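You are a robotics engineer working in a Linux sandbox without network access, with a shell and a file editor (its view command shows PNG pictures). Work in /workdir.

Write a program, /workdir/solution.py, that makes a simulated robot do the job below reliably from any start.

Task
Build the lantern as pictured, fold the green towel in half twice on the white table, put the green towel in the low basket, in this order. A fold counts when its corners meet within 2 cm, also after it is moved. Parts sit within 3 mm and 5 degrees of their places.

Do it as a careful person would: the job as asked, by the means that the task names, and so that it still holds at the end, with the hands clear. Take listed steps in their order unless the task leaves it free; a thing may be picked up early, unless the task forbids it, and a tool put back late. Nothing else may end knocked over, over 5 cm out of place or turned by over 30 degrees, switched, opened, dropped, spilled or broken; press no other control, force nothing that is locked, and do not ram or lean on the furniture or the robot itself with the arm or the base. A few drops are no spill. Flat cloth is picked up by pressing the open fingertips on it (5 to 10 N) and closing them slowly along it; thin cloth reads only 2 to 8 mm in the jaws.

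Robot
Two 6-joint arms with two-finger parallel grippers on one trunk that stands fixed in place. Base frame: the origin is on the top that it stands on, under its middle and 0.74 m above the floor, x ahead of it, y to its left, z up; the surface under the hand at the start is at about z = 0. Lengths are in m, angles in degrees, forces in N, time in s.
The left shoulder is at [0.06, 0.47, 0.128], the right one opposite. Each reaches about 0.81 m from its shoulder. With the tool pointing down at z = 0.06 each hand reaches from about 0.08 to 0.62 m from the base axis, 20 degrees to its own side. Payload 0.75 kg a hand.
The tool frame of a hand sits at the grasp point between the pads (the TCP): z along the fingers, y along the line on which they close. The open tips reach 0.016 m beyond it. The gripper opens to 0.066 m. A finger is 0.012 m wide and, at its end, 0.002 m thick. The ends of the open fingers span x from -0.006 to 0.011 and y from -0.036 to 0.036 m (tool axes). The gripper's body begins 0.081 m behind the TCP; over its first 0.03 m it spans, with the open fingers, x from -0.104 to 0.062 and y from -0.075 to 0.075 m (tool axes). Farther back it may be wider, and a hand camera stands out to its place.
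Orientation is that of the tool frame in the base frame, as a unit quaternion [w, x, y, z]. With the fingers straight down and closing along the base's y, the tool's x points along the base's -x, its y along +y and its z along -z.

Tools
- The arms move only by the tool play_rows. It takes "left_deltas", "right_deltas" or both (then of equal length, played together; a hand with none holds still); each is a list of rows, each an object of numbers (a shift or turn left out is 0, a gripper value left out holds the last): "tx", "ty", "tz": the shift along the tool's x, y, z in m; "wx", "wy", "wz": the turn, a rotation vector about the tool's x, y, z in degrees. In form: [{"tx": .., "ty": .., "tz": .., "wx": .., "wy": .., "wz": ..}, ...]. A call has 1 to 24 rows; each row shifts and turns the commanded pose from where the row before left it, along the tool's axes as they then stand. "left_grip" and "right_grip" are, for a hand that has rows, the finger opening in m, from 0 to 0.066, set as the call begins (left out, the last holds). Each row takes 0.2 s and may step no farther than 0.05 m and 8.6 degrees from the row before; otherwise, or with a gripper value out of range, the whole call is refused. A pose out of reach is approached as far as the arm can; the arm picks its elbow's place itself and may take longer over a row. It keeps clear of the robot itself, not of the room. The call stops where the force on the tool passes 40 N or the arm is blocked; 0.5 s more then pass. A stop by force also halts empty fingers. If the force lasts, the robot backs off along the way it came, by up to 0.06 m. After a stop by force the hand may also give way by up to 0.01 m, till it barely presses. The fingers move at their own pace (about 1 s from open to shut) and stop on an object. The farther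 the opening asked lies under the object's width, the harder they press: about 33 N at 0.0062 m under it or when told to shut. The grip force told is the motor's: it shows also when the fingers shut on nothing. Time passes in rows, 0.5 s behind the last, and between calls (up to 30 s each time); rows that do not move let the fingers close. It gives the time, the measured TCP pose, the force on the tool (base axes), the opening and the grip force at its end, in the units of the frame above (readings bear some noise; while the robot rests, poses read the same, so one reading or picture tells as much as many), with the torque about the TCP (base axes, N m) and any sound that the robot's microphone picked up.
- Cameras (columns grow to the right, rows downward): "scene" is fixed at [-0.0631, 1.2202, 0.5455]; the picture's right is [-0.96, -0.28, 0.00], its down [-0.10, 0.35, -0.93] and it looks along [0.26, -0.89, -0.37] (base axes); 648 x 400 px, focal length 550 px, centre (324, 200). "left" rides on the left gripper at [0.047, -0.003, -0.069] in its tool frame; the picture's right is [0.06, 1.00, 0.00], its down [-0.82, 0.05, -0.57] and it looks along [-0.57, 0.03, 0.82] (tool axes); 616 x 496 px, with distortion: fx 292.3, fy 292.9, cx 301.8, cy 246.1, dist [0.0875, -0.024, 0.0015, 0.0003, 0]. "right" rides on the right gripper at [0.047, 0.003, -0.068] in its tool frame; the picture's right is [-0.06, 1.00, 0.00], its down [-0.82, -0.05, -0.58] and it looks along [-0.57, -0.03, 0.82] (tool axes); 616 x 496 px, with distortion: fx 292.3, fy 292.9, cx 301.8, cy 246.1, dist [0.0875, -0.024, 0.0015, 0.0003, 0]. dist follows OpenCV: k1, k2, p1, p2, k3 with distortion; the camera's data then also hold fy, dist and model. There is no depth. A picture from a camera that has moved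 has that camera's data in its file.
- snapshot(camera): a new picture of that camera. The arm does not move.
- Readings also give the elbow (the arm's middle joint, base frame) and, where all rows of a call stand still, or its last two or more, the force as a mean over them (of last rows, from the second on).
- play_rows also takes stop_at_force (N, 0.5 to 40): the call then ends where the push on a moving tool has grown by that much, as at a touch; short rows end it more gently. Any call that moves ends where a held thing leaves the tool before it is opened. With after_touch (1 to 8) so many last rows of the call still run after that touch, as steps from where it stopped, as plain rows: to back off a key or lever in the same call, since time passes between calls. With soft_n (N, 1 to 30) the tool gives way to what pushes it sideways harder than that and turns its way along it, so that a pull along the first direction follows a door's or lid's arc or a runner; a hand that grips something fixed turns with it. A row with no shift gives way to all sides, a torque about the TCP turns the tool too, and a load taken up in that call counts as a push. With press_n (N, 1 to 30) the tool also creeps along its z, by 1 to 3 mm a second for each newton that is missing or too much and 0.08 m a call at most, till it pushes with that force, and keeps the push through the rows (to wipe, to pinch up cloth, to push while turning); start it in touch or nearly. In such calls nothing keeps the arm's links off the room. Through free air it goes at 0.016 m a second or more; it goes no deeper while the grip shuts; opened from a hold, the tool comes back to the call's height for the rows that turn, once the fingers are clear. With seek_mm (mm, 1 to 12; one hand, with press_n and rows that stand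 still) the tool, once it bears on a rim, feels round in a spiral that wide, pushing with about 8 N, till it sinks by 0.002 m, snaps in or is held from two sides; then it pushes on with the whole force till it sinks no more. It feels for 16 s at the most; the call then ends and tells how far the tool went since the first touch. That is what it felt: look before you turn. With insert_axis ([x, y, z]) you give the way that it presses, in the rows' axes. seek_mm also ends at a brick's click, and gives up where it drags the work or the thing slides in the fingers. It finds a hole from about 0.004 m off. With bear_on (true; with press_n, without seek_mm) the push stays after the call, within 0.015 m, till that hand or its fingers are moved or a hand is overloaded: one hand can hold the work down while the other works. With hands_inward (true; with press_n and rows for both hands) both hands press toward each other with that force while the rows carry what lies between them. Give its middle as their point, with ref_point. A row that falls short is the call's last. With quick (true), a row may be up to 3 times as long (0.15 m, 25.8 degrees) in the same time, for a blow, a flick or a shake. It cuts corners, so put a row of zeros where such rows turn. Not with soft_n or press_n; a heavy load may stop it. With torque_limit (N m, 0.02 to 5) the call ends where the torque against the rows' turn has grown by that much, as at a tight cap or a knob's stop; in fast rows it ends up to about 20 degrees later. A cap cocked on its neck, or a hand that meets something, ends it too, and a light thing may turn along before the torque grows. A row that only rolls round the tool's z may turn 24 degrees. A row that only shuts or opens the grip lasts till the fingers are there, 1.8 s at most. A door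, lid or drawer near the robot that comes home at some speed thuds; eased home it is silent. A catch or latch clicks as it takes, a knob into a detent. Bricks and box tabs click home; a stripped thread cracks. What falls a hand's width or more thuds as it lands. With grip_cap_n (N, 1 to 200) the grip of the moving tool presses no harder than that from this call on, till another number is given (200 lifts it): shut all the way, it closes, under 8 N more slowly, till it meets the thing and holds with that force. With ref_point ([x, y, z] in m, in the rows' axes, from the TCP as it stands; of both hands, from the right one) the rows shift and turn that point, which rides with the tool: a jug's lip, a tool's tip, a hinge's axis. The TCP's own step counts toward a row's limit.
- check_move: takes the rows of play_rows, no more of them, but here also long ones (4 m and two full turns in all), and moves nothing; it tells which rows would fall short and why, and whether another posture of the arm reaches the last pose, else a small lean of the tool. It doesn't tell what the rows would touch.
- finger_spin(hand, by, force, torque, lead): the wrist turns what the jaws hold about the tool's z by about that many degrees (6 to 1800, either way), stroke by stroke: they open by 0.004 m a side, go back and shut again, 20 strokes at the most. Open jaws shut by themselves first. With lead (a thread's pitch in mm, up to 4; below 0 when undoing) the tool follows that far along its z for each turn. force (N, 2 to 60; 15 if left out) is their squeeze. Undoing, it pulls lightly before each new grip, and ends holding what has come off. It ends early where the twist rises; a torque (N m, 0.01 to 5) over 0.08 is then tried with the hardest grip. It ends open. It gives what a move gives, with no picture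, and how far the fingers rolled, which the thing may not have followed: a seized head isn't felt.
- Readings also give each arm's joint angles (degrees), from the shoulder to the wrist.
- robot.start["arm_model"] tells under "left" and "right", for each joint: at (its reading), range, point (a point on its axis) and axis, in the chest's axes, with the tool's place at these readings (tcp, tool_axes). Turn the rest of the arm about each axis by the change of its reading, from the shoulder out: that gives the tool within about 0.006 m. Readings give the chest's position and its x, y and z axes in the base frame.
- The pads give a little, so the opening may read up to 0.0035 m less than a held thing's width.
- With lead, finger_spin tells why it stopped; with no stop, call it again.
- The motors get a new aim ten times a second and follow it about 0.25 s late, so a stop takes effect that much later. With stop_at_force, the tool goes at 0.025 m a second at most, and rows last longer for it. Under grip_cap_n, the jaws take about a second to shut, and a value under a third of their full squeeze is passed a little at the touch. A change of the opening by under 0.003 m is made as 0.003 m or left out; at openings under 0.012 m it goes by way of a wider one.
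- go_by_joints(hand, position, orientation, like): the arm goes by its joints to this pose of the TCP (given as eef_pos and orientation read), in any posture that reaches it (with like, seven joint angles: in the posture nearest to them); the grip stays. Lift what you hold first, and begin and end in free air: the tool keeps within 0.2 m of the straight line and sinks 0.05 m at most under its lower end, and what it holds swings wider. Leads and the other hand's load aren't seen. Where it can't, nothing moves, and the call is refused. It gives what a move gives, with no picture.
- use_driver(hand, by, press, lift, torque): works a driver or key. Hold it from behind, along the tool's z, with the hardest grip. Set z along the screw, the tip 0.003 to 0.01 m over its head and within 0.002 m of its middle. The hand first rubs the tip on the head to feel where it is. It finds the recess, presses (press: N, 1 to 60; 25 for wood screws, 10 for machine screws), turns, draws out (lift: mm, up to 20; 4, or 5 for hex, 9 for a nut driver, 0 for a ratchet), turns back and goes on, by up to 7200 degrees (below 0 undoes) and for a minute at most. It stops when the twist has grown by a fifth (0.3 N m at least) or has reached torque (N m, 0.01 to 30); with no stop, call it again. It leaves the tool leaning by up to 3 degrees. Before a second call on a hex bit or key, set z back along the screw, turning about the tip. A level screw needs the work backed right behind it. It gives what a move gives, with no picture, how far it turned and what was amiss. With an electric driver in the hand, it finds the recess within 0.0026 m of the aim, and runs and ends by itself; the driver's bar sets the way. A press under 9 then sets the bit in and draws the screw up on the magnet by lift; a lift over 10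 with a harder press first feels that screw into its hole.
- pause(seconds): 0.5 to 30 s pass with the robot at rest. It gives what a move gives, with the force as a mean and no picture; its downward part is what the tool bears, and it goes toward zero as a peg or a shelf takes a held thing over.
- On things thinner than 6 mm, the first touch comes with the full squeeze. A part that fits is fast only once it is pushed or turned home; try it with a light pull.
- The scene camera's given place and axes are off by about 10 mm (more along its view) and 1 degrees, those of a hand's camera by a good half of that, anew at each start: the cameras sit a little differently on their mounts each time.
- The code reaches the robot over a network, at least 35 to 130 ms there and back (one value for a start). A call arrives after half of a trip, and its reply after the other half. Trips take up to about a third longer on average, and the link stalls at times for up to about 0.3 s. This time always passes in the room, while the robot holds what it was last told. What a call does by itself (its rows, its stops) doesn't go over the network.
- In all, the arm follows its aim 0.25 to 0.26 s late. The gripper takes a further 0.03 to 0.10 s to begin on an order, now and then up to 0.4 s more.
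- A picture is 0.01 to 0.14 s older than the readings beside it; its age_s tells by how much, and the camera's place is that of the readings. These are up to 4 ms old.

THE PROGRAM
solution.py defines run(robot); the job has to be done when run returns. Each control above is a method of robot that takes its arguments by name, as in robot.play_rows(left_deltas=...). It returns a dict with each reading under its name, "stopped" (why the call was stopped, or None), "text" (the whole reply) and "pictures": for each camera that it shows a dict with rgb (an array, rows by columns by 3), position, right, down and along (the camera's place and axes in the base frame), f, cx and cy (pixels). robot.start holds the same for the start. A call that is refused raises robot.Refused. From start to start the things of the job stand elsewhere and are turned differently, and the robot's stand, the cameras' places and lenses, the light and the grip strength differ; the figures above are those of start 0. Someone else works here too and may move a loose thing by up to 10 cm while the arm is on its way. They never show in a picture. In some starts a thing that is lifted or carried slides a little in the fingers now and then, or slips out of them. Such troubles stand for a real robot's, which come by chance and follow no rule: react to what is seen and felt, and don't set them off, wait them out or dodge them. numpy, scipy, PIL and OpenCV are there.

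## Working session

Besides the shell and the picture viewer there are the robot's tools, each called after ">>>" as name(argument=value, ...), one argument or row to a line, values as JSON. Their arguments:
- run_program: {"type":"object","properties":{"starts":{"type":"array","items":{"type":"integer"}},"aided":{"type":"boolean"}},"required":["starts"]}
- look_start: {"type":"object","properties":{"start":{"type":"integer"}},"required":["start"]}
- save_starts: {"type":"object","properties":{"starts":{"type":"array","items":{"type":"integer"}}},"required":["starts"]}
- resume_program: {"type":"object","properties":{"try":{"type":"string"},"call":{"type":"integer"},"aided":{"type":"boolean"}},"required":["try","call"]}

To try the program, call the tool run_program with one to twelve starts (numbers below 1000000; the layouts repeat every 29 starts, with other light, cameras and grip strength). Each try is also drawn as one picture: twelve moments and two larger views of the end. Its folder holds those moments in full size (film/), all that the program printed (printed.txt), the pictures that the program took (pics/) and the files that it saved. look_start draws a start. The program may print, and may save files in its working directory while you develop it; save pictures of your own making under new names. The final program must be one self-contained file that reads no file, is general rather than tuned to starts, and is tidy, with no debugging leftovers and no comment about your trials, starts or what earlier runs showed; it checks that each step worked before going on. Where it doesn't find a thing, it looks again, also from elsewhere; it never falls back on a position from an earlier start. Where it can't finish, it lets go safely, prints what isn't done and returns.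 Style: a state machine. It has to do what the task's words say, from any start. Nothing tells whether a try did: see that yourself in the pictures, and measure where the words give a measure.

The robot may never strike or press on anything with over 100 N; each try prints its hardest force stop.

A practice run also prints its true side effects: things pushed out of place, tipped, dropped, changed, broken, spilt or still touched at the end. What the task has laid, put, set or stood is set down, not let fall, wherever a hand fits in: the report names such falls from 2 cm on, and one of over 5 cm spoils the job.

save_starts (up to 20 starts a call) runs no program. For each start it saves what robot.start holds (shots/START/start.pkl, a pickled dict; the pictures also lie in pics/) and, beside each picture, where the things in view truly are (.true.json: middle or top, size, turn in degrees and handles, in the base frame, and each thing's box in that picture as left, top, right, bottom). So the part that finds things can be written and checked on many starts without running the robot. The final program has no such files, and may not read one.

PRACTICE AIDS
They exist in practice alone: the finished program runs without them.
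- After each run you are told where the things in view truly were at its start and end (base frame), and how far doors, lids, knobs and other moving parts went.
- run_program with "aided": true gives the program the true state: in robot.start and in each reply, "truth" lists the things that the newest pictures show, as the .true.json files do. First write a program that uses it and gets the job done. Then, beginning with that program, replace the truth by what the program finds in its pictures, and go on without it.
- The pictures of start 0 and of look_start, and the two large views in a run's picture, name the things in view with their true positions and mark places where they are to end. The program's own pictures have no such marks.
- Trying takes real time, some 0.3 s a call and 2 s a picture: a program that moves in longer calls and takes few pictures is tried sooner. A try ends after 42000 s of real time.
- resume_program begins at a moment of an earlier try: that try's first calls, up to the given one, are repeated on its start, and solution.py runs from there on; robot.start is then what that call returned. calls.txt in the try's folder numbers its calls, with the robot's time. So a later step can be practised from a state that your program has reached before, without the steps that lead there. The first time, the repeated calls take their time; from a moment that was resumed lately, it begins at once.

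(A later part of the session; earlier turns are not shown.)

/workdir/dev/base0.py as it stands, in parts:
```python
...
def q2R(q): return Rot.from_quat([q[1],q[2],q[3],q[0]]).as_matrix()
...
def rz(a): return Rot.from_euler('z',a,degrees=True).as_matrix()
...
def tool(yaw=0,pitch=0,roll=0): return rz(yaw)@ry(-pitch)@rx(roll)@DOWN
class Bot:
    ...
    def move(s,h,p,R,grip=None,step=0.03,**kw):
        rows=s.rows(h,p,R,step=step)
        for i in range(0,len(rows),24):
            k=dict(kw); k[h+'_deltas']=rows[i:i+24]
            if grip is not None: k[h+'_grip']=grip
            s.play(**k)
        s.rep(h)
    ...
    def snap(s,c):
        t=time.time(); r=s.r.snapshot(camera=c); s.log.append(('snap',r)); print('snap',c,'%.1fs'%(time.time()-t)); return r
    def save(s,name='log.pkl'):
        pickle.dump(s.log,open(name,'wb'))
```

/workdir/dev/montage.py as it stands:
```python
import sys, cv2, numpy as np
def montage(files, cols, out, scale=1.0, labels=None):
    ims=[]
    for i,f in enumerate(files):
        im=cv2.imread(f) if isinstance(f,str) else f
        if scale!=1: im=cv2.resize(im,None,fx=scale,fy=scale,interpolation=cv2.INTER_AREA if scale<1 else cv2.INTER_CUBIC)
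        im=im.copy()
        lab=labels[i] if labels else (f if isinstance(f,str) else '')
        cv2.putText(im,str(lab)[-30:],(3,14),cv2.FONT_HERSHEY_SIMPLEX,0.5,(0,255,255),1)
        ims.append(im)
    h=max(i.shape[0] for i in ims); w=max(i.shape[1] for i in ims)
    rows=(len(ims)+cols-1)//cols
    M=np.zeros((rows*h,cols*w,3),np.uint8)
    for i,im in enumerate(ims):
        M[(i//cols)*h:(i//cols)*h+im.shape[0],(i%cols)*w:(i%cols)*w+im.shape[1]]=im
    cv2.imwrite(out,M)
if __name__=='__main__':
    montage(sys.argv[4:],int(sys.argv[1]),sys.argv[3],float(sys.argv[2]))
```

```bash
cd /workdir; ls -R runs/003_start3 | head -70; cut -c1-600 runs/003_start3/printed.txt | head -70; cat runs/003_start3/calls.txt | cut -c1-200
```

```text
runs/003_start3:
calls.txt
film
film.png
log.pkl
pics
printed.txt
solution.py

runs/003_start3/film:
00_0s.png
01_0s.png
02_5s.png
03_5s.png
04_5s.png
05_11s.png
06_11s.png
07_12s.png
08_12s.png
09_12s.png
10_12s.png
11_12s.png

runs/003_start3/pics:
000_left.json
000_left.png
000_right.json
000_right.png
000_scene.json
000_scene.png
002_left.json
002_left.png
004_right.json
004_right.png
007_right.json
007_right.png
009_right.json
009_right.png
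011_right.json
011_right.png
014_right.json
014_right.png
016_left.json
016_left.png
017_scene.json
017_scene.png
/workdir/runs/003_start3 ['Refused', 'start']
left t 2.0 cmd [0.25 0.35 0.28] err [ 2.1 -2.2 -0.2] rot [-0.23 -0.23  0.23] F [3.2, -2.6, 3.1] w 0.066 None pics [] 1.2s
t: 2.0
left_eef_pos: [0.2521, 0.3478, 0.2798]
left_orientation: [0.002, -0.002, 1.0, -0.002]
left_ft_force: [3.2, -2.6, 3.1]
left_moment: [-0.04, -0.16, 0.01]
left_gripper_width: 0.066
left_grasp_force: 0.1
left_joint angles: [32.4, -24.1, 0.0, 103.9, 0.0, 100.0, 32.6]
left_elbow: [0.0021, 0.507, 0.426]
right_eef_pos: [0.3367, -0.1051, 0.2157]
right_orientation: [-0.005, -0.002, 1.0, -0.006]
right_ft_force: [2.3, 2.5, 2.6]
right_moment: [-0.12, 0.1, 0.01]
right_gripper_width: 0.066
right_grasp_force: 0.0
right_joint angles: [52.8, 20.9, 0.0, 63.8, 0.1, 96.4, 52.6]
right_elbow: [0.1579, -0.341, 0.3871]
left joints allow a turn about the tool's z of: [200.0, -140.0]
chest position: [0.0, -0.0001, 0.128]
chest axes: [[1.0, 0.0, 0.0], [0.0, 1.0, 0.0], [0.0, 0.0, 1.0]]
dict_keys(['stopped', 'text', 't', 'left_eef_pos', 'left_orientation', 'left_ft_force', 'left_moment', 'left_gripper_width', 'left_grasp_force', 'left_joint angles', 'left_elbow', 'right_eef_pos', 'right_orientation', 'right_ft_force', 'right_moment', 'right_gripper_width', 'right_grasp_force', 'right_joint angles', 'right_elbow', "left joints allow a turn about the tool's z of", 'chest position', 'chest axes', 'truth', 'pictures'])
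snap left 0.6s
taken
dict_keys(['stopped', 'text', 'taken', 'truth', 'pictures'])
right t 3.8 cmd [ 0.47 -0.17  0.28] err [-0.8  1.5 -6.9] rot [-0.14  1.17  0.07] F [7.1, 7.7, 3.7] w 0.066 None pics [] 1.0s
snap right 0.5s
right t 5.4 cmd [ 0.47 -0.05  0.28] err [-1.6 -1.3 -0.5] rot [0.04 0.45 0.25] F [-5.9, -9.2, -6.1] w 0.066 None pics [] 0.9s
snap right 0.5s
right t 6.8 cmd [0.47 0.   0.2 ] err [-2.4 -1.5  1.1] rot [-0.29  0.45  0.15] F [-6.8, -10.0, -2.2] w 0.066 None pics [] 0.8s
snap right 0.5s
right t 8.6 cmd [ 0.47 -0.17  0.2 ] err [ 2.2  2.3 -6.2] rot [-0.26  0.45 -0.32] F [6.5, 5.9, 1.5] w 0.066 None pics [] 1.0s
snap right 0.5s
right t 10.8 cmd [ 0.36 -0.12  0.3 ] err [ 14.5  -5.1 -12.1] rot [ 0.84 -6.98  0.24] F [-9.8, -9.7, -9.0] w 0.066 None pics [] 1.3s
snap right 0.6s
left t 12.2 cmd [0.35 0.3  0.25] err [-3.3  1.  -0.7] rot [0.13 0.06 0.1 ] F [-5.4, 3.1, -3.8] w 0.066 None pics [] 0.9s
snap left 0.5s
snap scene 0.3s
{'stopped': None, 'text': 'left hand would fall short: row 1 (row 1: joint 5 at its end (1 is at the shoulder); short by 0.322 m and 0.0 degrees; no clear posture reaches the last pose from here)', 'left hand would fall short': 'row 1 (row 1: joint 5 at its end (1 is at the shoulder); short by 0.322 m and 0.0 degrees; no clear posture reaches the last pose from here)', 'truth': [{'name': 'lantern foot', 'centre': [0.16, 0.188, 0.015], 'size': [0.088, 0.088, 0.03], 'yaw': -140.0, 'tilt': 0, 'foot_top_z': [0.0, 0.03]}, {'name': 'lantern cup', 'centre': [0.196, 0.399, 0.007], 'size': [0.045, 0.04
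1 2.0 s play_rows
2 2.0 s snapshot
3 3.8 s play_rows
4 3.8 s snapshot
5 5.4 s play_rows
6 5.4 s snapshot
7 6.8 s play_rows
8 6.8 s snapshot
9 8.6 s play_rows
10 8.6 s snapshot
11 10.8 s play_rows
12 10.8 s snapshot
13 12.2 s play_rows
14 12.2 s snapshot
15 12.3 s snapshot
16 12.3 s check_move
```

```bash
cd /workdir; python3 - <<'EOF'
import cv2,sys
sys.path.insert(0,'dev')
from montage import montage
ims=[cv2.rotate(cv2.imread(f'runs/003_start3/pics/{n}.png'),cv2.ROTATE_180) for n in ['004_right','007_right','009_right','011_right','014_right','016_left']]
montage(ims,3,'out/m.png',1.0,labels=list(range(6)))
EOF
```

```text
(no output)
```

View /workdir/out/m.png

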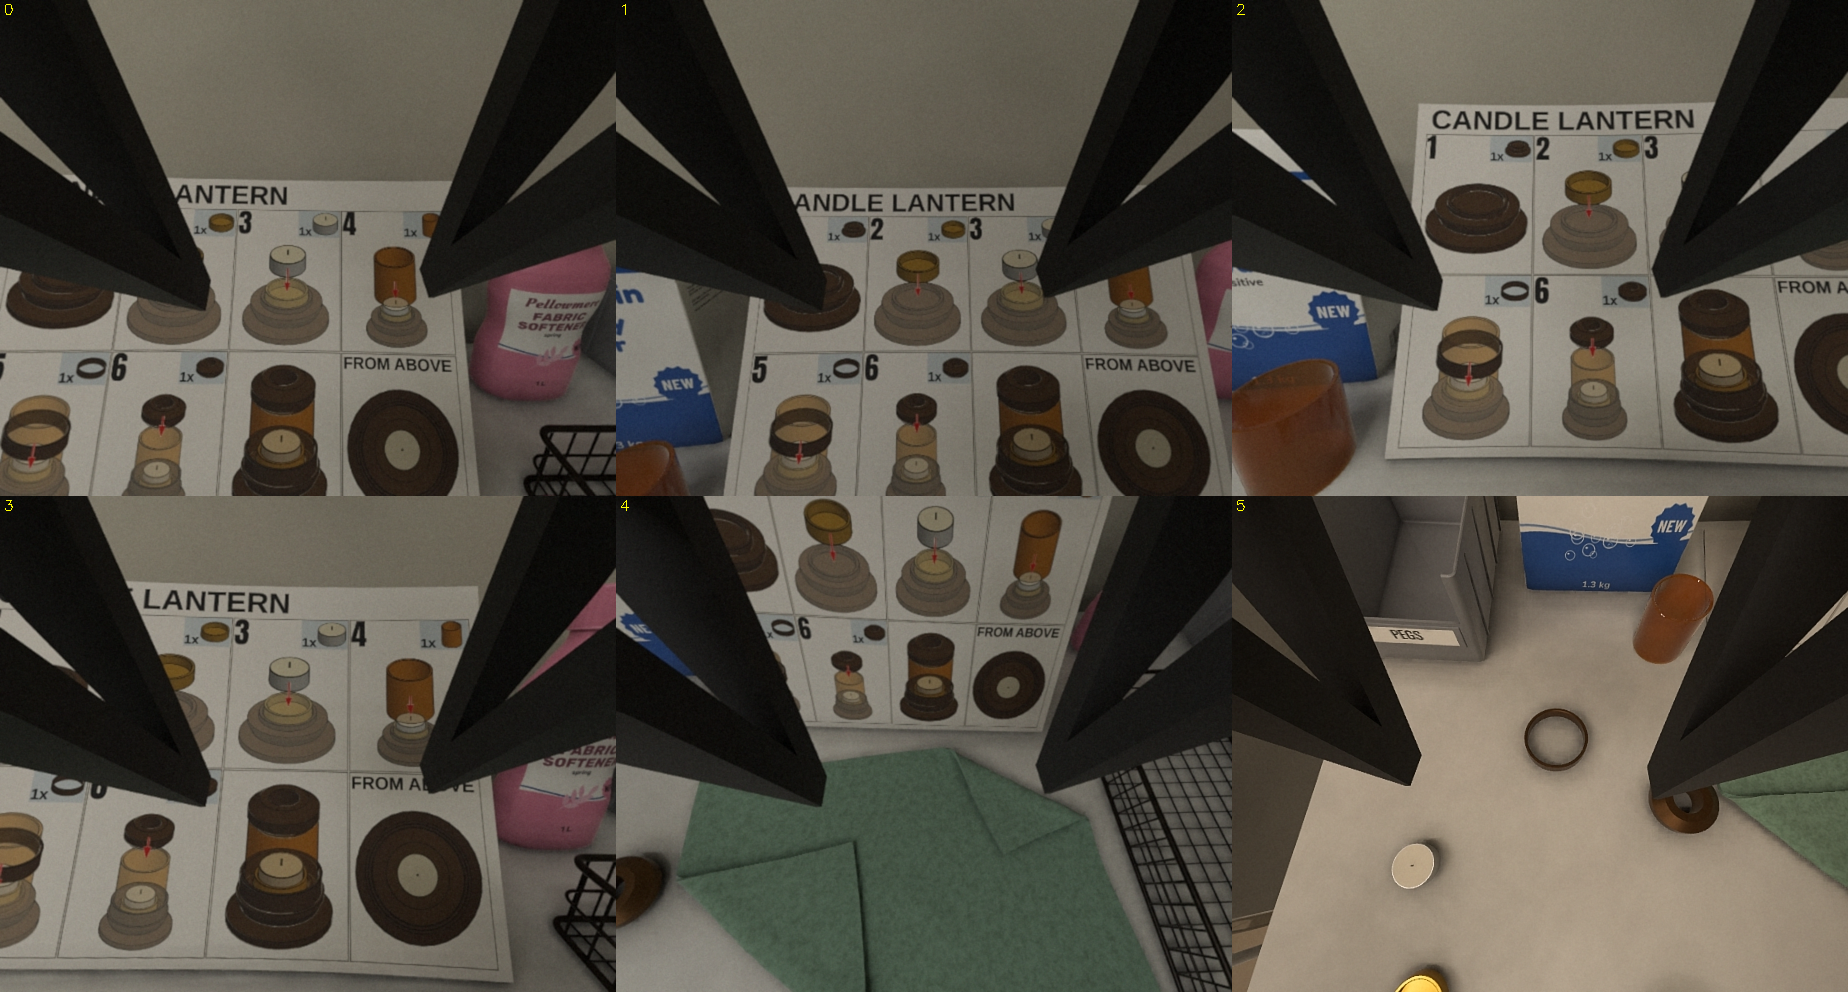

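```bash
cd /workdir; python3 - <<'EOF'
import cv2,sys,numpy as np
sys.path.insert(0,'dev')
from montage import montage
def g(n): 
    im=cv2.rotate(cv2.imread(f'runs/003_start3/pics/{n}.png'),cv2.ROTATE_180)
    return (255*(im/255.)**0.6).astype(np.uint8)
a=g('009_right')[130:450,170:616]; b=g('011_right')[130:480,100:520]
montage([a,b],2,'out/m.png',2.2,labels=['',''])
EOF
```

```text
(no output)
```

View /workdir/out/m.png

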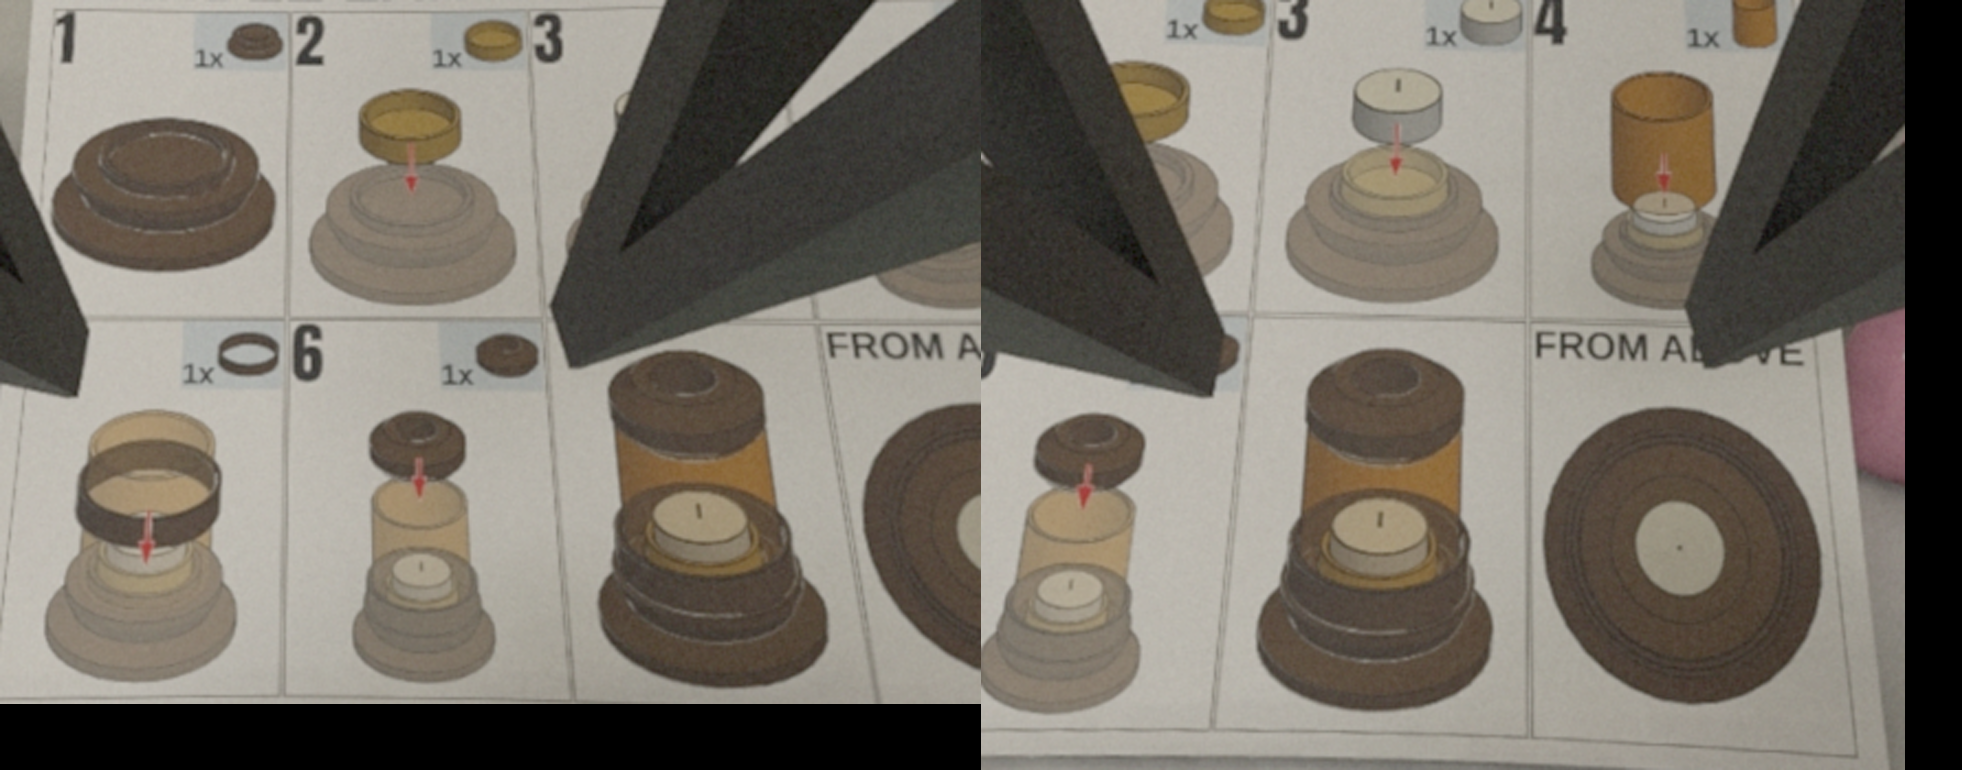

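```bash
cd /workdir; cat > dev/kin0.py <<'EOF'
import numpy as np
from scipy.spatial.transform import Rotation as Rot
def Rz(a):
    c,s=np.cos(a),np.sin(a); return np.array([[c,-s,0],[s,c,0],[0,0,1.]])
def Ry(a):
    c,s=np.cos(a),np.sin(a); return np.array([[c,0,s],[0,1.,0],[-s,0,c]])
SH={'left':np.array([0.06,0.47,0.128]),'right':np.array([0.06,-0.47,0.128])}
def fk(h,q,full=False,L=(0.05955,0.3,0.3,0.1998)):
    """q: azimuth, shoulder, elbow, roll, pitch, roll (rad)"""
    R1=Rz(q[0]); R2=R1@Ry(q[1]); e=SH[h]+R2@np.array([L[0],0,L[1]])
    R3=R2@Ry(q[2]); w=e+R3[:,2]*L[2]
    R5=R3@Rz(q[3])@Ry(q[4]); R=R5@Rz(q[5]); p=w+R[:,2]*L[3]
    if full: return p,R,e,w,[np.array([0,0,1.]),R1[:,1],R1[:,1],R3[:,2],R5[:,1],R[:,2]],[SH[h],SH[h],e,w,w,w]
    return p,R
def q_from_read(h,j):
    s=-1 if h=='left' else 1
    return np.radians([s*j[0],j[1],j[3],s*j[4],j[5],s*j[6]])
def ik(h,p,R,L=(0.05955,0.3,0.3,0.1998)):
    w=np.array(p)-R[:,2]*L[3]-SH[h]
    az=np.arctan2(w[1],w[0]); r=np.hypot(w[0],w[1]); d=np.hypot(r,w[2])
    a=np.hypot(L[0],L[1]); b=L[2]; off=np.arctan2(L[0],L[1])
    c=(d*d-a*a-b*b)/(2*a*b)
    if abs(c)>1: return None
    bend=np.arccos(c); q2=np.arctan2(r,w[2])-np.arctan2(b*np.sin(bend),a+b*np.cos(bend))-off
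    q3=bend+off
    M=(Rz(az)@Ry(q2+q3)).T@R
    return np.array([az,q2,q3,np.arctan2(M[1,2],M[0,2]),np.arccos(np.clip(M[2,2],-1,1)),np.arctan2(M[2,1],-M[2,0])])
EOF
python3 - <<'EOF'
import sys,pickle; sys.path.insert(0,'dev')
from kin0 import *
from base0 import q2R
np.set_printoptions(precision=2,suppress=True,linewidth=200)
for s in [0,1,10,12,29]:
    d=pickle.load(open(f'shots/{s}/start.pkl','rb'))
    for h in ('left','right'):
        m=d['arm_model'][h]; q=q_from_read(h,m['at']); p,R,e,w,_,_=fk(h,q,True)
        print(s,h,(p-d[h+'_eef_pos'])*1e3,(e-d[h+'_elbow'])*1e3,np.degrees(Rot.from_matrix(R@q2R(d[h+'_orientation']).T).as_rotvec()),np.degrees(ik(h,p,R)-q))
        c=d['pictures'][h]; Rc=np.c_[c['right'],c['down'],c['along']]
        print('    cam',1e3*R.T@(c['position']-p),np.degrees(Rot.from_matrix(R.T@Rc).as_rotvec()),c['f'],c['fy'],c['cx'],c['cy'],c['dist'],c['rgb'].shape,c['model'])
EOF
cat dev/base0.py > solution.py; cat >> solution.py <<'EOF'
def run(robot):
    b=Bot(robot)
    T={t['name']:t for t in robot.start['truth']}
    P={'foot':(0.16,0.188),'cup':(0.196,0.399),'tealight':(0.301,0.423),'glass':(0.573,0.171),'band':(0.435,0.295),'crown':(0.373,0.164)}
    b.move('right',[0.3,-0.3,0.25],tool(30,0))
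    for n,(x,y) in P.items():
        yaw=np.degrees(np.arctan2(y-0.47,x-0.06))
        if n=='glass': yaw=-60
        z=0.11 if n=='glass' else 0.055
        for dz,pitch,back in [(0.1,0,0),(0.03,-20,0.01),(0,0,0.01),(0.0,25,0.0)]:
            if n=='glass' and pitch<0: continue
            if n in('cup',) and pitch>0: continue
            d=rz(yaw)[:,0]
            b.move('left',np.array([x,y,z+dz])-d*back,tool(yaw,pitch)); b.snap('left')
        b.move('left',[x-0.02,y,0.16],tool(yaw,0))
    b.save()
EOF
```

```text
0 left [ 0.05 -0.   -0.19] [-0.42  0.3  -0.17] [-0.02  0.13 -0.05] [ 0.  0. -0.  0.  0.  0.]
    cam [ 47.04  -3.63 -68.66] [-28.21 -26.53  83.55] 292.3 292.9 301.8 246.1 [ 0.09 -0.02  0.    0.    0.  ] (496, 616, 3) radial
0 right [-0.06 -0.13 -0.02] [-0.54 -0.1   0.34] [-0.    0.06 -0.01] [ 0. -0.  0.  0.  0.  0.]
    cam [ 46.41   2.46 -67.63] [-26.99 -28.64  90.23] 292.3 292.9 301.8 246.1 [ 0.09 -0.02  0.    0.    0.  ] (496, 616, 3) radial
1 left [-0.04 -0.03 -0.19] [ 0.32  0.01 -0.29] [ 0.02  0.09 -0.01] [ 0.  0. -0. -0.  0. -0.]
    cam [ 47.34  -3.35 -68.38] [-28.18 -26.48  83.52] 292.3 292.9 301.8 246.1 [ 0.09 -0.02  0.    0.    0.  ] (496, 616, 3) radial
1 right [ 0.14  0.11 -0.03] [ 0.43  0.23 -0.04] [-0.02  0.03  0.06] [ 0. -0.  0. -0.  0.  0.]
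    cam [ 46.73   2.28 -67.78] [-26.96 -28.61  90.19] 292.3 292.9 301.8 246.1 [ 0.09 -0.02  0.    0.    0.  ] (496, 616, 3) radial
10 left [-0.18  0.03 -0.18] [ 0.15 -0.09  0.16] [-0.08  0.08 -0.02] [-0.  0.  0. -0.  0. -0.]
    cam [ 46.44  -3.23 -68.48] [-28.04 -26.49  83.62] 292.3 292.9 301.8 246.1 [ 0.09 -0.02  0.    0.    0.  ] (496, 616, 3) radial
10 right [-0.06 -0.07 -0.14] [-0.4   0.16  0.17] [-0.    0.07  0.06] [0. 0. 0. 0. 0. 0.]
    cam [ 46.35   3.23 -67.73] [-26.81 -28.59  90.29] 292.3 292.9 301.8 246.1 [ 0.09 -0.02  0.    0.    0.  ] (496, 616, 3) radial
12 left [ 0.26 -0.07 -0.17] [ 0.35  0.55 -0.05] [ 0.03  0.11 -0.07] [ 0.  0. -0.  0.  0.  0.]
    cam [ 47.21  -3.54 -68.41] [-28.01 -26.53  83.65] 292.3 292.9 301.8 246.1 [ 0.09 -0.02  0.    0.    0.  ] (496, 616, 3) radial
12 right [-0.13 -0.14  0.17] [-0.29  0.23 -0.48] [-0.07  0.02  0.05] [-0.  0. -0.  0.  0. -0.]
    cam [ 46.15   2.6  -67.59] [-26.78 -28.63  90.3 ] 292.3 292.9 301.8 246.1 [ 0.09 -0.02  0.    0.    0.  ] (496, 616, 3) radial
29 left [ 0.15 -0.24  0.05] [-0.38  0.34 -0.29] [ 0.    0.09 -0.09] [ 0. -0.  0. -0.  0.  0.]
    cam [ 46.65  -2.33 -68.43] [-28.13 -26.55  83.48] 292.3 292.9 301.8 246.1 [ 0.09 -0.02  0.    0.    0.  ] (496, 616, 3) radial
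29 right [-0.06 -0.02 -0.11] [-0.47 -0.39  0.25] [-0.03  0.05  0.02] [ 0. -0.  0.  0. -0.  0.]
    cam [ 47.01   3.84 -67.76] [-26.95 -28.66  90.15] 292.3 292.9 301.8 246.1 [ 0.09 -0.02  0.    0.    0.  ] (496, 616, 3) radial
```

>>> run_program(
  starts=[3],
  aided=true,
)

```text
start 3: the program ran to its end; ended at 44 s after 51 calls; force stops 0; side effects: none; picture: runs/004_start3/film.png
truly, at the start (base frame, m): lantern foot middle [0.16, 0.188, 0.015], turned -140.0 degrees; lantern cup middle [0.196, 0.399, 0.007], turned -122.0 degrees; lantern tealight middle [0.301, 0.423, 0.009], turned 57.0 degrees; lantern glass middle [0.573, 0.171, 0.035], turned -159.0 degrees; lantern band middle [0.435, 0.295, 0.008], turned 22.0 degrees; lantern crown middle [0.373, 0.164, 0.013], turned -96.0 degrees; green towel middle [0.371, -0.112, 0.004], its own corners [[0.238, -0.346, 0.003], [0.378, -0.221, 0.008], [0.489, 0.13, 0.003], [0.402, -0.053, 0.008]], 81% lying open; white table top [0.35, -0.1, 0.0], turned -90.0 degrees; low basket top [0.398, -0.463, 0.004], turned -91.0 degrees; leaflet middle [0.647, -0.104, 0.133], turned -94.0 degrees; laundry powder box middle [0.7, 0.25, 0.118], turned -90.0 degrees; low basket middle [0.398, -0.463, 0.034], turned -91.0 degrees; parts bin middle [0.65, 0.46, 0.063], turned -90.0 degrees
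truly, at the end (base frame, m): lantern foot middle [0.16, 0.188, 0.015], turned -140.0 degrees; lantern cup middle [0.196, 0.399, 0.007], turned -122.0 degrees; lantern tealight middle [0.301, 0.423, 0.009], turned 57.0 degrees; lantern glass middle [0.573, 0.171, 0.035], turned -159.0 degrees; lantern band middle [0.435, 0.295, 0.008], turned 22.0 degrees; lantern crown middle [0.373, 0.164, 0.013], turned -96.0 degrees; green towel middle [0.371, -0.112, 0.004], its own corners [[0.238, -0.346, 0.003], [0.378, -0.221, 0.008], [0.489, 0.13, 0.003], [0.402, -0.053, 0.008]], 81% lying open; white table top [0.35, -0.1, 0.0], turned -90.0 degrees; low basket top [0.398, -0.463, 0.004], turned -91.0 degrees; low basket middle [0.398, -0.463, 0.034], turned -91.0 degrees; laundry powder box middle [0.7, 0.25, 0.118], turned -90.0 degrees; parts bin middle [0.395, -0.66, 0.063], turned -90.0 degrees; lid middle [0.7, -0.45, 0.249], turned -90.0 degrees; leaflet middle [0.647, -0.104, 0.133], turned -94.0 degrees; fabric softener middle [0.7, -0.45, 0.132], turned -90.0 degrees
8, 0.4, -1.0] w 0.066 None pics [] 0.9s
snap left 0.5s
left t 19.9 cmd [0.2912 0.4249 0.055 ] err [ 2.4151 -3.3141  1.2   ] rot [-0.2   0.36 -0.21] F [5.6, -0.5, -0.8] w 0.066 None pics [] 0.8s
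snap left 0.5s
left t 21.3 cmd [0.301 0.423 0.055] err [ 1.9 -2.9  1.3] rot [-0.35  0.09 -0.09] F [4.3, -1.5, -0.4] w 0.066 None pics [] 0.9s
snap left 0.5s
left t 22.7 cmd [0.281 0.423 0.16 ] err [-1.9 -2.3 -2.7] rot [-0.59 -0.17  0.13] F [-3.7, 0.7, -2.2] w 0.066 None pics [] 0.8s
left t 26.1 cmd [0.573 0.171 0.21 ] err [-42.2  36.8  -8.5] rot [0.13 0.45 7.13] F [-4.8, 3.1, -1.1] w 0.066 None pics [] 2.2s
snap left 0.5s
left t 27.6 cmd [0.568  0.1797 0.11  ] err [-42.7     32.7397 -21.5   ] rot [0.75 1.29 6.77] F [12.2, -6.6, -0.6] w 0.066 None pics [] 1.0s
snap left 0.5s
left t 29.0 cmd [0.573 0.171 0.11 ] err [-42.   33.8 -17.7] rot [0.69 1.12 6.54] F [10.6, -4.4, -1.4] w 0.066 None pics [] 0.9s
snap left 0.6s
left t 30.4 cmd [0.553 0.171 0.16 ] err [-43.3  33.7  -7.7] rot [-0.26  0.02  6.92] F [-9.7, 5.9, -2.8] w 0.066 None pics [] 0.9s
left t 32.1 cmd [0.435 0.295 0.155] err [-56.6  17.5  -9. ] rot [0.26 0.65 6.6 ] F [5.8, -3.1, 1.8] w 0.066 None pics [] 1.1s
snap left 0.5s
left t 33.4 cmd [0.4259 0.2992 0.085 ] err [-57.6382  16.7711  -6.2   ] rot [-0.36 -0.33  6.84] F [-6.7, 2.6, -0.3] w 0.066 None pics [] 0.7s
snap left 0.4s
left t 34.6 cmd [0.4259 0.2992 0.055 ] err [-55.6382  15.7711  -8.2   ] rot [0.06 0.81 6.96] F [6.3, -3.0, -1.4] w 0.066 None pics [] 0.8s
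snap left 0.5s
left t 36.0 cmd [0.435 0.295 0.055] err [-54.8  18.2  -8.5] rot [-0.    0.48  7.44] F [6.1, -2.7, -2.6] w 0.066 None pics [] 0.9s
snap left 0.5s
left t 37.5 cmd [0.415 0.295 0.16 ] err [-58.3  16.3  -6.8] rot [-0.07 -0.34  6.96] F [-4.5, 1.3, -2.1] w 0.066 None pics [] 0.9s
left t 39.0 cmd [0.373 0.164 0.155] err [-39.3  15.   -7.1] rot [0.19 0.17 7.37] F [-5.6, 4.1, -1.8] w 0.066 None pics [] 1.0s
snap left 0.5s
left t 40.2 cmd [0.3658 0.171  0.085 ] err [-41.7494  11.3093  -5.6   ] rot [ 0.01 -0.31  6.78] F [-5.0, 5.1, -0.5] w 0.066 None pics [] 0.8s
snap left 0.6s
left t 41.4 cmd [0.3658 0.171  0.055 ] err [-38.1494  10.9093  -9.5   ] rot [0.52 0.66 7.16] F [5.3, -5.1, -1.1] w 0.066 None pics [] 0.7s
snap left 0.4s
left t 42.8 cmd [0.373 0.164 0.055] err [-37.7  11.5  -9.3] rot [0.81 0.46 7.22] F [4.5, -4.6, -1.9] w 0.066 None pics [] 0.9s
snap left 0.5s
left t 44.2 cmd [0.353 0.164 0.16 ] err [-41.4  12.4  -7. ] rot [-0.11 -0.57  7.37] F [-3.5, 6.0, -1.5] w 0.066 None pics [] 0.8s
```

```bash
cd /workdir; grep -v snap runs/004_start3/printed.txt | head -18 | cut -c1-200; python3 - <<'EOF'
import sys,pickle; sys.path.insert(0,'dev')
from kin0 import *
from base0 import q2R
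import cv2
from montage import montage
np.set_printoptions(precision=2,suppress=True,linewidth=200)
L=pickle.load(open('runs/004_start3/log.pkl','rb'))
last=None; ims=[]
for k,r in L:
    if k!='snap':
        last=r
        ex=[x for x in r if x not in L[0][1] and x not in('pictures',)]
        if len(ex)>1: print({x:r[x] for x in ex})
        continue
    h='left'; c=r['pictures'][h]; Rc=np.c_[c['right'],c['down'],c['along']]
    p=np.array(last[h+'_eef_pos']); R=q2R(last[h+'_orientation'])
    if len(ims)<8: print(1e3*R.T@(c['position']-p),np.degrees(Rot.from_matrix(R.T@Rc).as_rotvec()),c['age_s'])
    ims.append(cv2.rotate(c['rgb'][...,::-1].copy(),cv2.ROTATE_180))
montage(ims[:12],4,'out/m.png',0.8,labels=list(range(30)))
EOF
```

```text
right t 2.0 cmd [ 0.3  -0.3   0.25] err [ 1.8  0.8 -1.9] rot [ 0.5  -0.1  -0.34] F [5.5, 3.2, 2.4] w 0.066 None pics [] 1.3s
left t 4.7 cmd [0.16  0.188 0.155] err [ 2.5 -0.1 -1.8] rot [ 0.47 -0.33  0.11] F [1.9, -6.0, 1.6] w 0.066 None pics [] 1.8s
left t 5.9 cmd [0.1567 0.1974 0.085 ] err [0.5422 2.275  1.    ] rot [-0.17 -0.56 -0.12] F [-1.5, 5.3, -1.4] w 0.066 None pics [] 0.8s
left t 7.1 cmd [0.1567 0.1974 0.055 ] err [ 1.6422 -0.925   0.    ] rot [ 0.79 -0.28 -0.15] F [1.5, -5.9, -1.5] w 0.066 None pics [] 0.8s
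left t 8.6 cmd [0.16  0.188 0.055] err [ 2.4 -1.5 -0.3] rot [ 0.4  -0.49 -0.22] F [2.2, -5.5, -0.5] w 0.066 None pics [] 1.0s
left t 10.0 cmd [0.14  0.188 0.16 ] err [ 3.2  2.  -3. ] rot [ 0.04 -0.73  0.01] F [-1.1, 5.3, -2.1] w 0.066 None pics [] 0.9s
left t 12.2 cmd [0.196 0.399 0.155] err [ 1.8 -1.4  3.1] rot [-0.47 -0.95 -0.09] F [3.5, -1.3, 1.6] w 0.066 None pics [] 1.4s
left t 13.4 cmd [0.1871 0.4036 0.085 ] err [ 3.4647 -1.6279  4.7   ] rot [-0.64 -1.    0.02] F [1.4, -0.1, 2.9] w 0.066 None pics [] 0.8s
left t 14.6 cmd [0.1871 0.4036 0.055 ] err [ 3.0647 -2.5279  2.6   ] rot [-0.39 -0.14 -0.09] F [3.9, -2.6, 1.5] w 0.066 None pics [] 0.8s
left t 16.0 cmd [0.176 0.399 0.16 ] err [-0.9  0.4 -3.8] rot [-0.25  0.42 -0.09] F [0.5, 1.0, -3.8] w 0.066 None pics [] 1.0s
left t 17.5 cmd [0.301 0.423 0.155] err [-4.6 -2.4  0. ] rot [-0.18  0.48 -0.56] F [-4.6, 0.6, -1.4] w 0.066 None pics [] 1.1s
left t 18.7 cmd [0.2912 0.4249 0.085 ] err [-0.1849 -3.0141  2.    ] rot [-0.51 -0.51 -0.19] F [-4.8, 0.4, -1.0] w 0.066 None pics [] 0.9s
left t 19.9 cmd [0.2912 0.4249 0.055 ] err [ 2.4151 -3.3141  1.2   ] rot [-0.2   0.36 -0.21] F [5.6, -0.5, -0.8] w 0.066 None pics [] 0.8s
left t 21.3 cmd [0.301 0.423 0.055] err [ 1.9 -2.9  1.3] rot [-0.35  0.09 -0.09] F [4.3, -1.5, -0.4] w 0.066 None pics [] 0.9s
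left t 22.7 cmd [0.281 0.423 0.16 ] err [-1.9 -2.3 -2.7] rot [-0.59 -0.17  0.13] F [-3.7, 0.7, -2.2] w 0.066 None pics [] 0.8s
left t 26.1 cmd [0.573 0.171 0.21 ] err [-42.2  36.8  -8.5] rot [0.13 0.45 7.13] F [-4.8, 3.1, -1.1] w 0.066 None pics [] 2.2s
left t 27.6 cmd [0.568  0.1797 0.11  ] err [-42.7     32.7397 -21.5   ] rot [0.75 1.29 6.77] F [12.2, -6.6, -0.6] w 0.066 None pics [] 1.0s
left t 29.0 cmd [0.573 0.171 0.11 ] err [-42.   33.8 -17.7] rot [0.69 1.12 6.54] F [10.6, -4.4, -1.4] w 0.066 None pics [] 0.9s
[ 46.41  -3.73 -68.37] [-28.08 -26.5   83.65] 0.036
[ 46.19  -3.26 -68.48] [-27.96 -26.46  83.55] 0.035
[ 46.35  -3.28 -68.21] [-28.16 -26.53  83.55] 0.033
[ 46.77  -3.38 -68.23] [-28.09 -26.46  83.64] 0.03
[ 46.5   -3.43 -68.27] [-27.93 -26.41  83.59] 0.042
[ 46.57  -4.11 -68.22] [-27.97 -26.36  83.6 ] 0.04
[ 47.17  -3.79 -68.03] [-28.01 -26.45  83.59] 0.038
[ 46.81  -3.6  -68.73] [-28.1  -26.43  83.47] 0.017
{'left hand out of reach, approached as far as the arm can': 'row 12 (row 12: the arm is stretched; short by 0.027 m and 3.0 degrees)', "left joints allow a turn about the tool's z of": [150.0, -190.0]}
```

View /workdir/out/m.png

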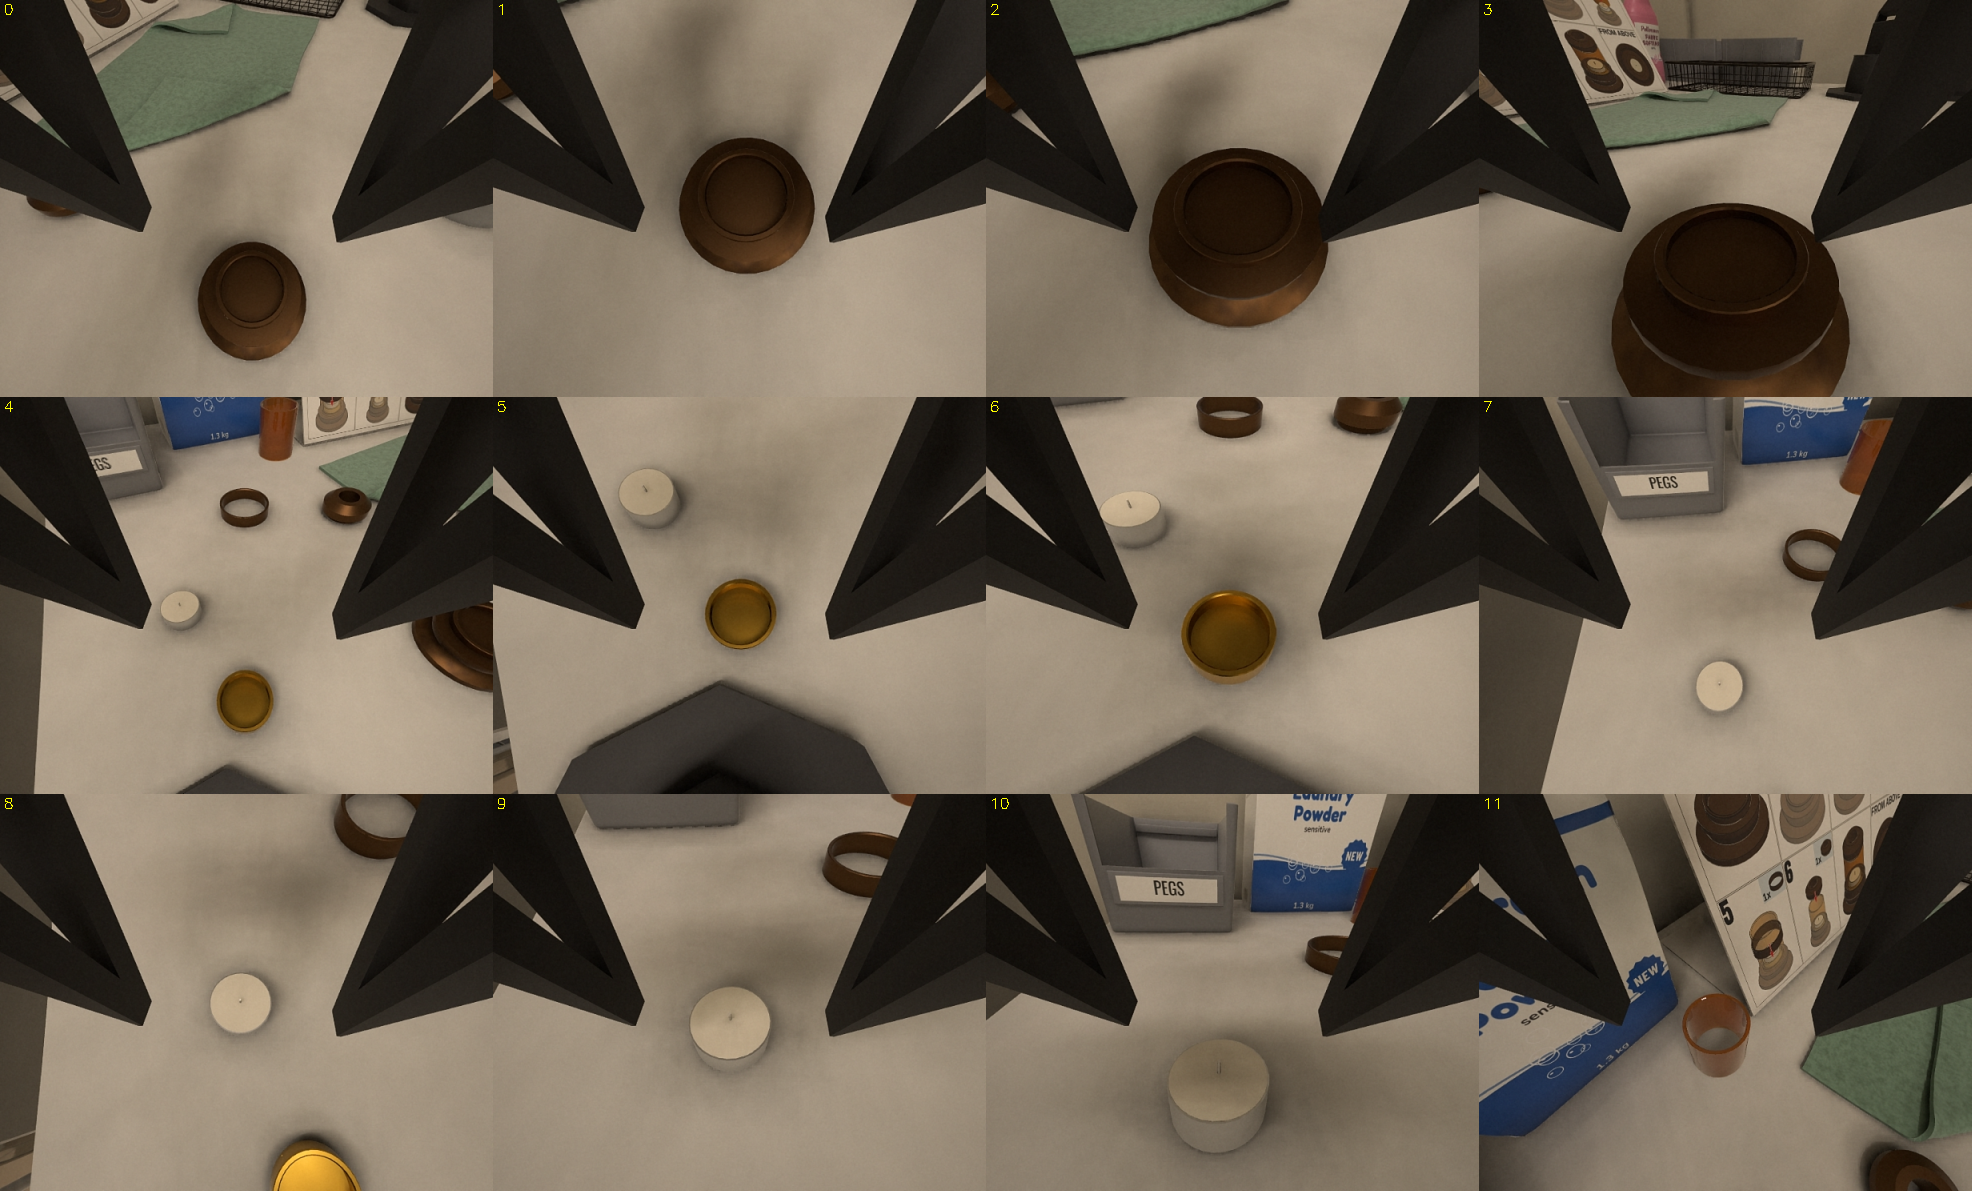

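```bash
cd /workdir; python3 - <<'EOF'
import sys,pickle; sys.path.insert(0,'dev')
import cv2, numpy as np
from montage import montage
L=pickle.load(open('runs/004_start3/log.pkl','rb'))
ims=[cv2.rotate(r['pictures']['left']['rgb'][...,::-1].copy(),cv2.ROTATE_180) for k,r in L if k=='snap']
g=lambda im:(255*(im/255.)**0.55).astype(np.uint8)
sel=[3,2,6,12,13,16,17,20,21]
montage([g(ims[i][100:496,100:520]) for i in sel],3,'out/m.png',1.5,labels=sel)
EOF
```

```text
(no output)
```

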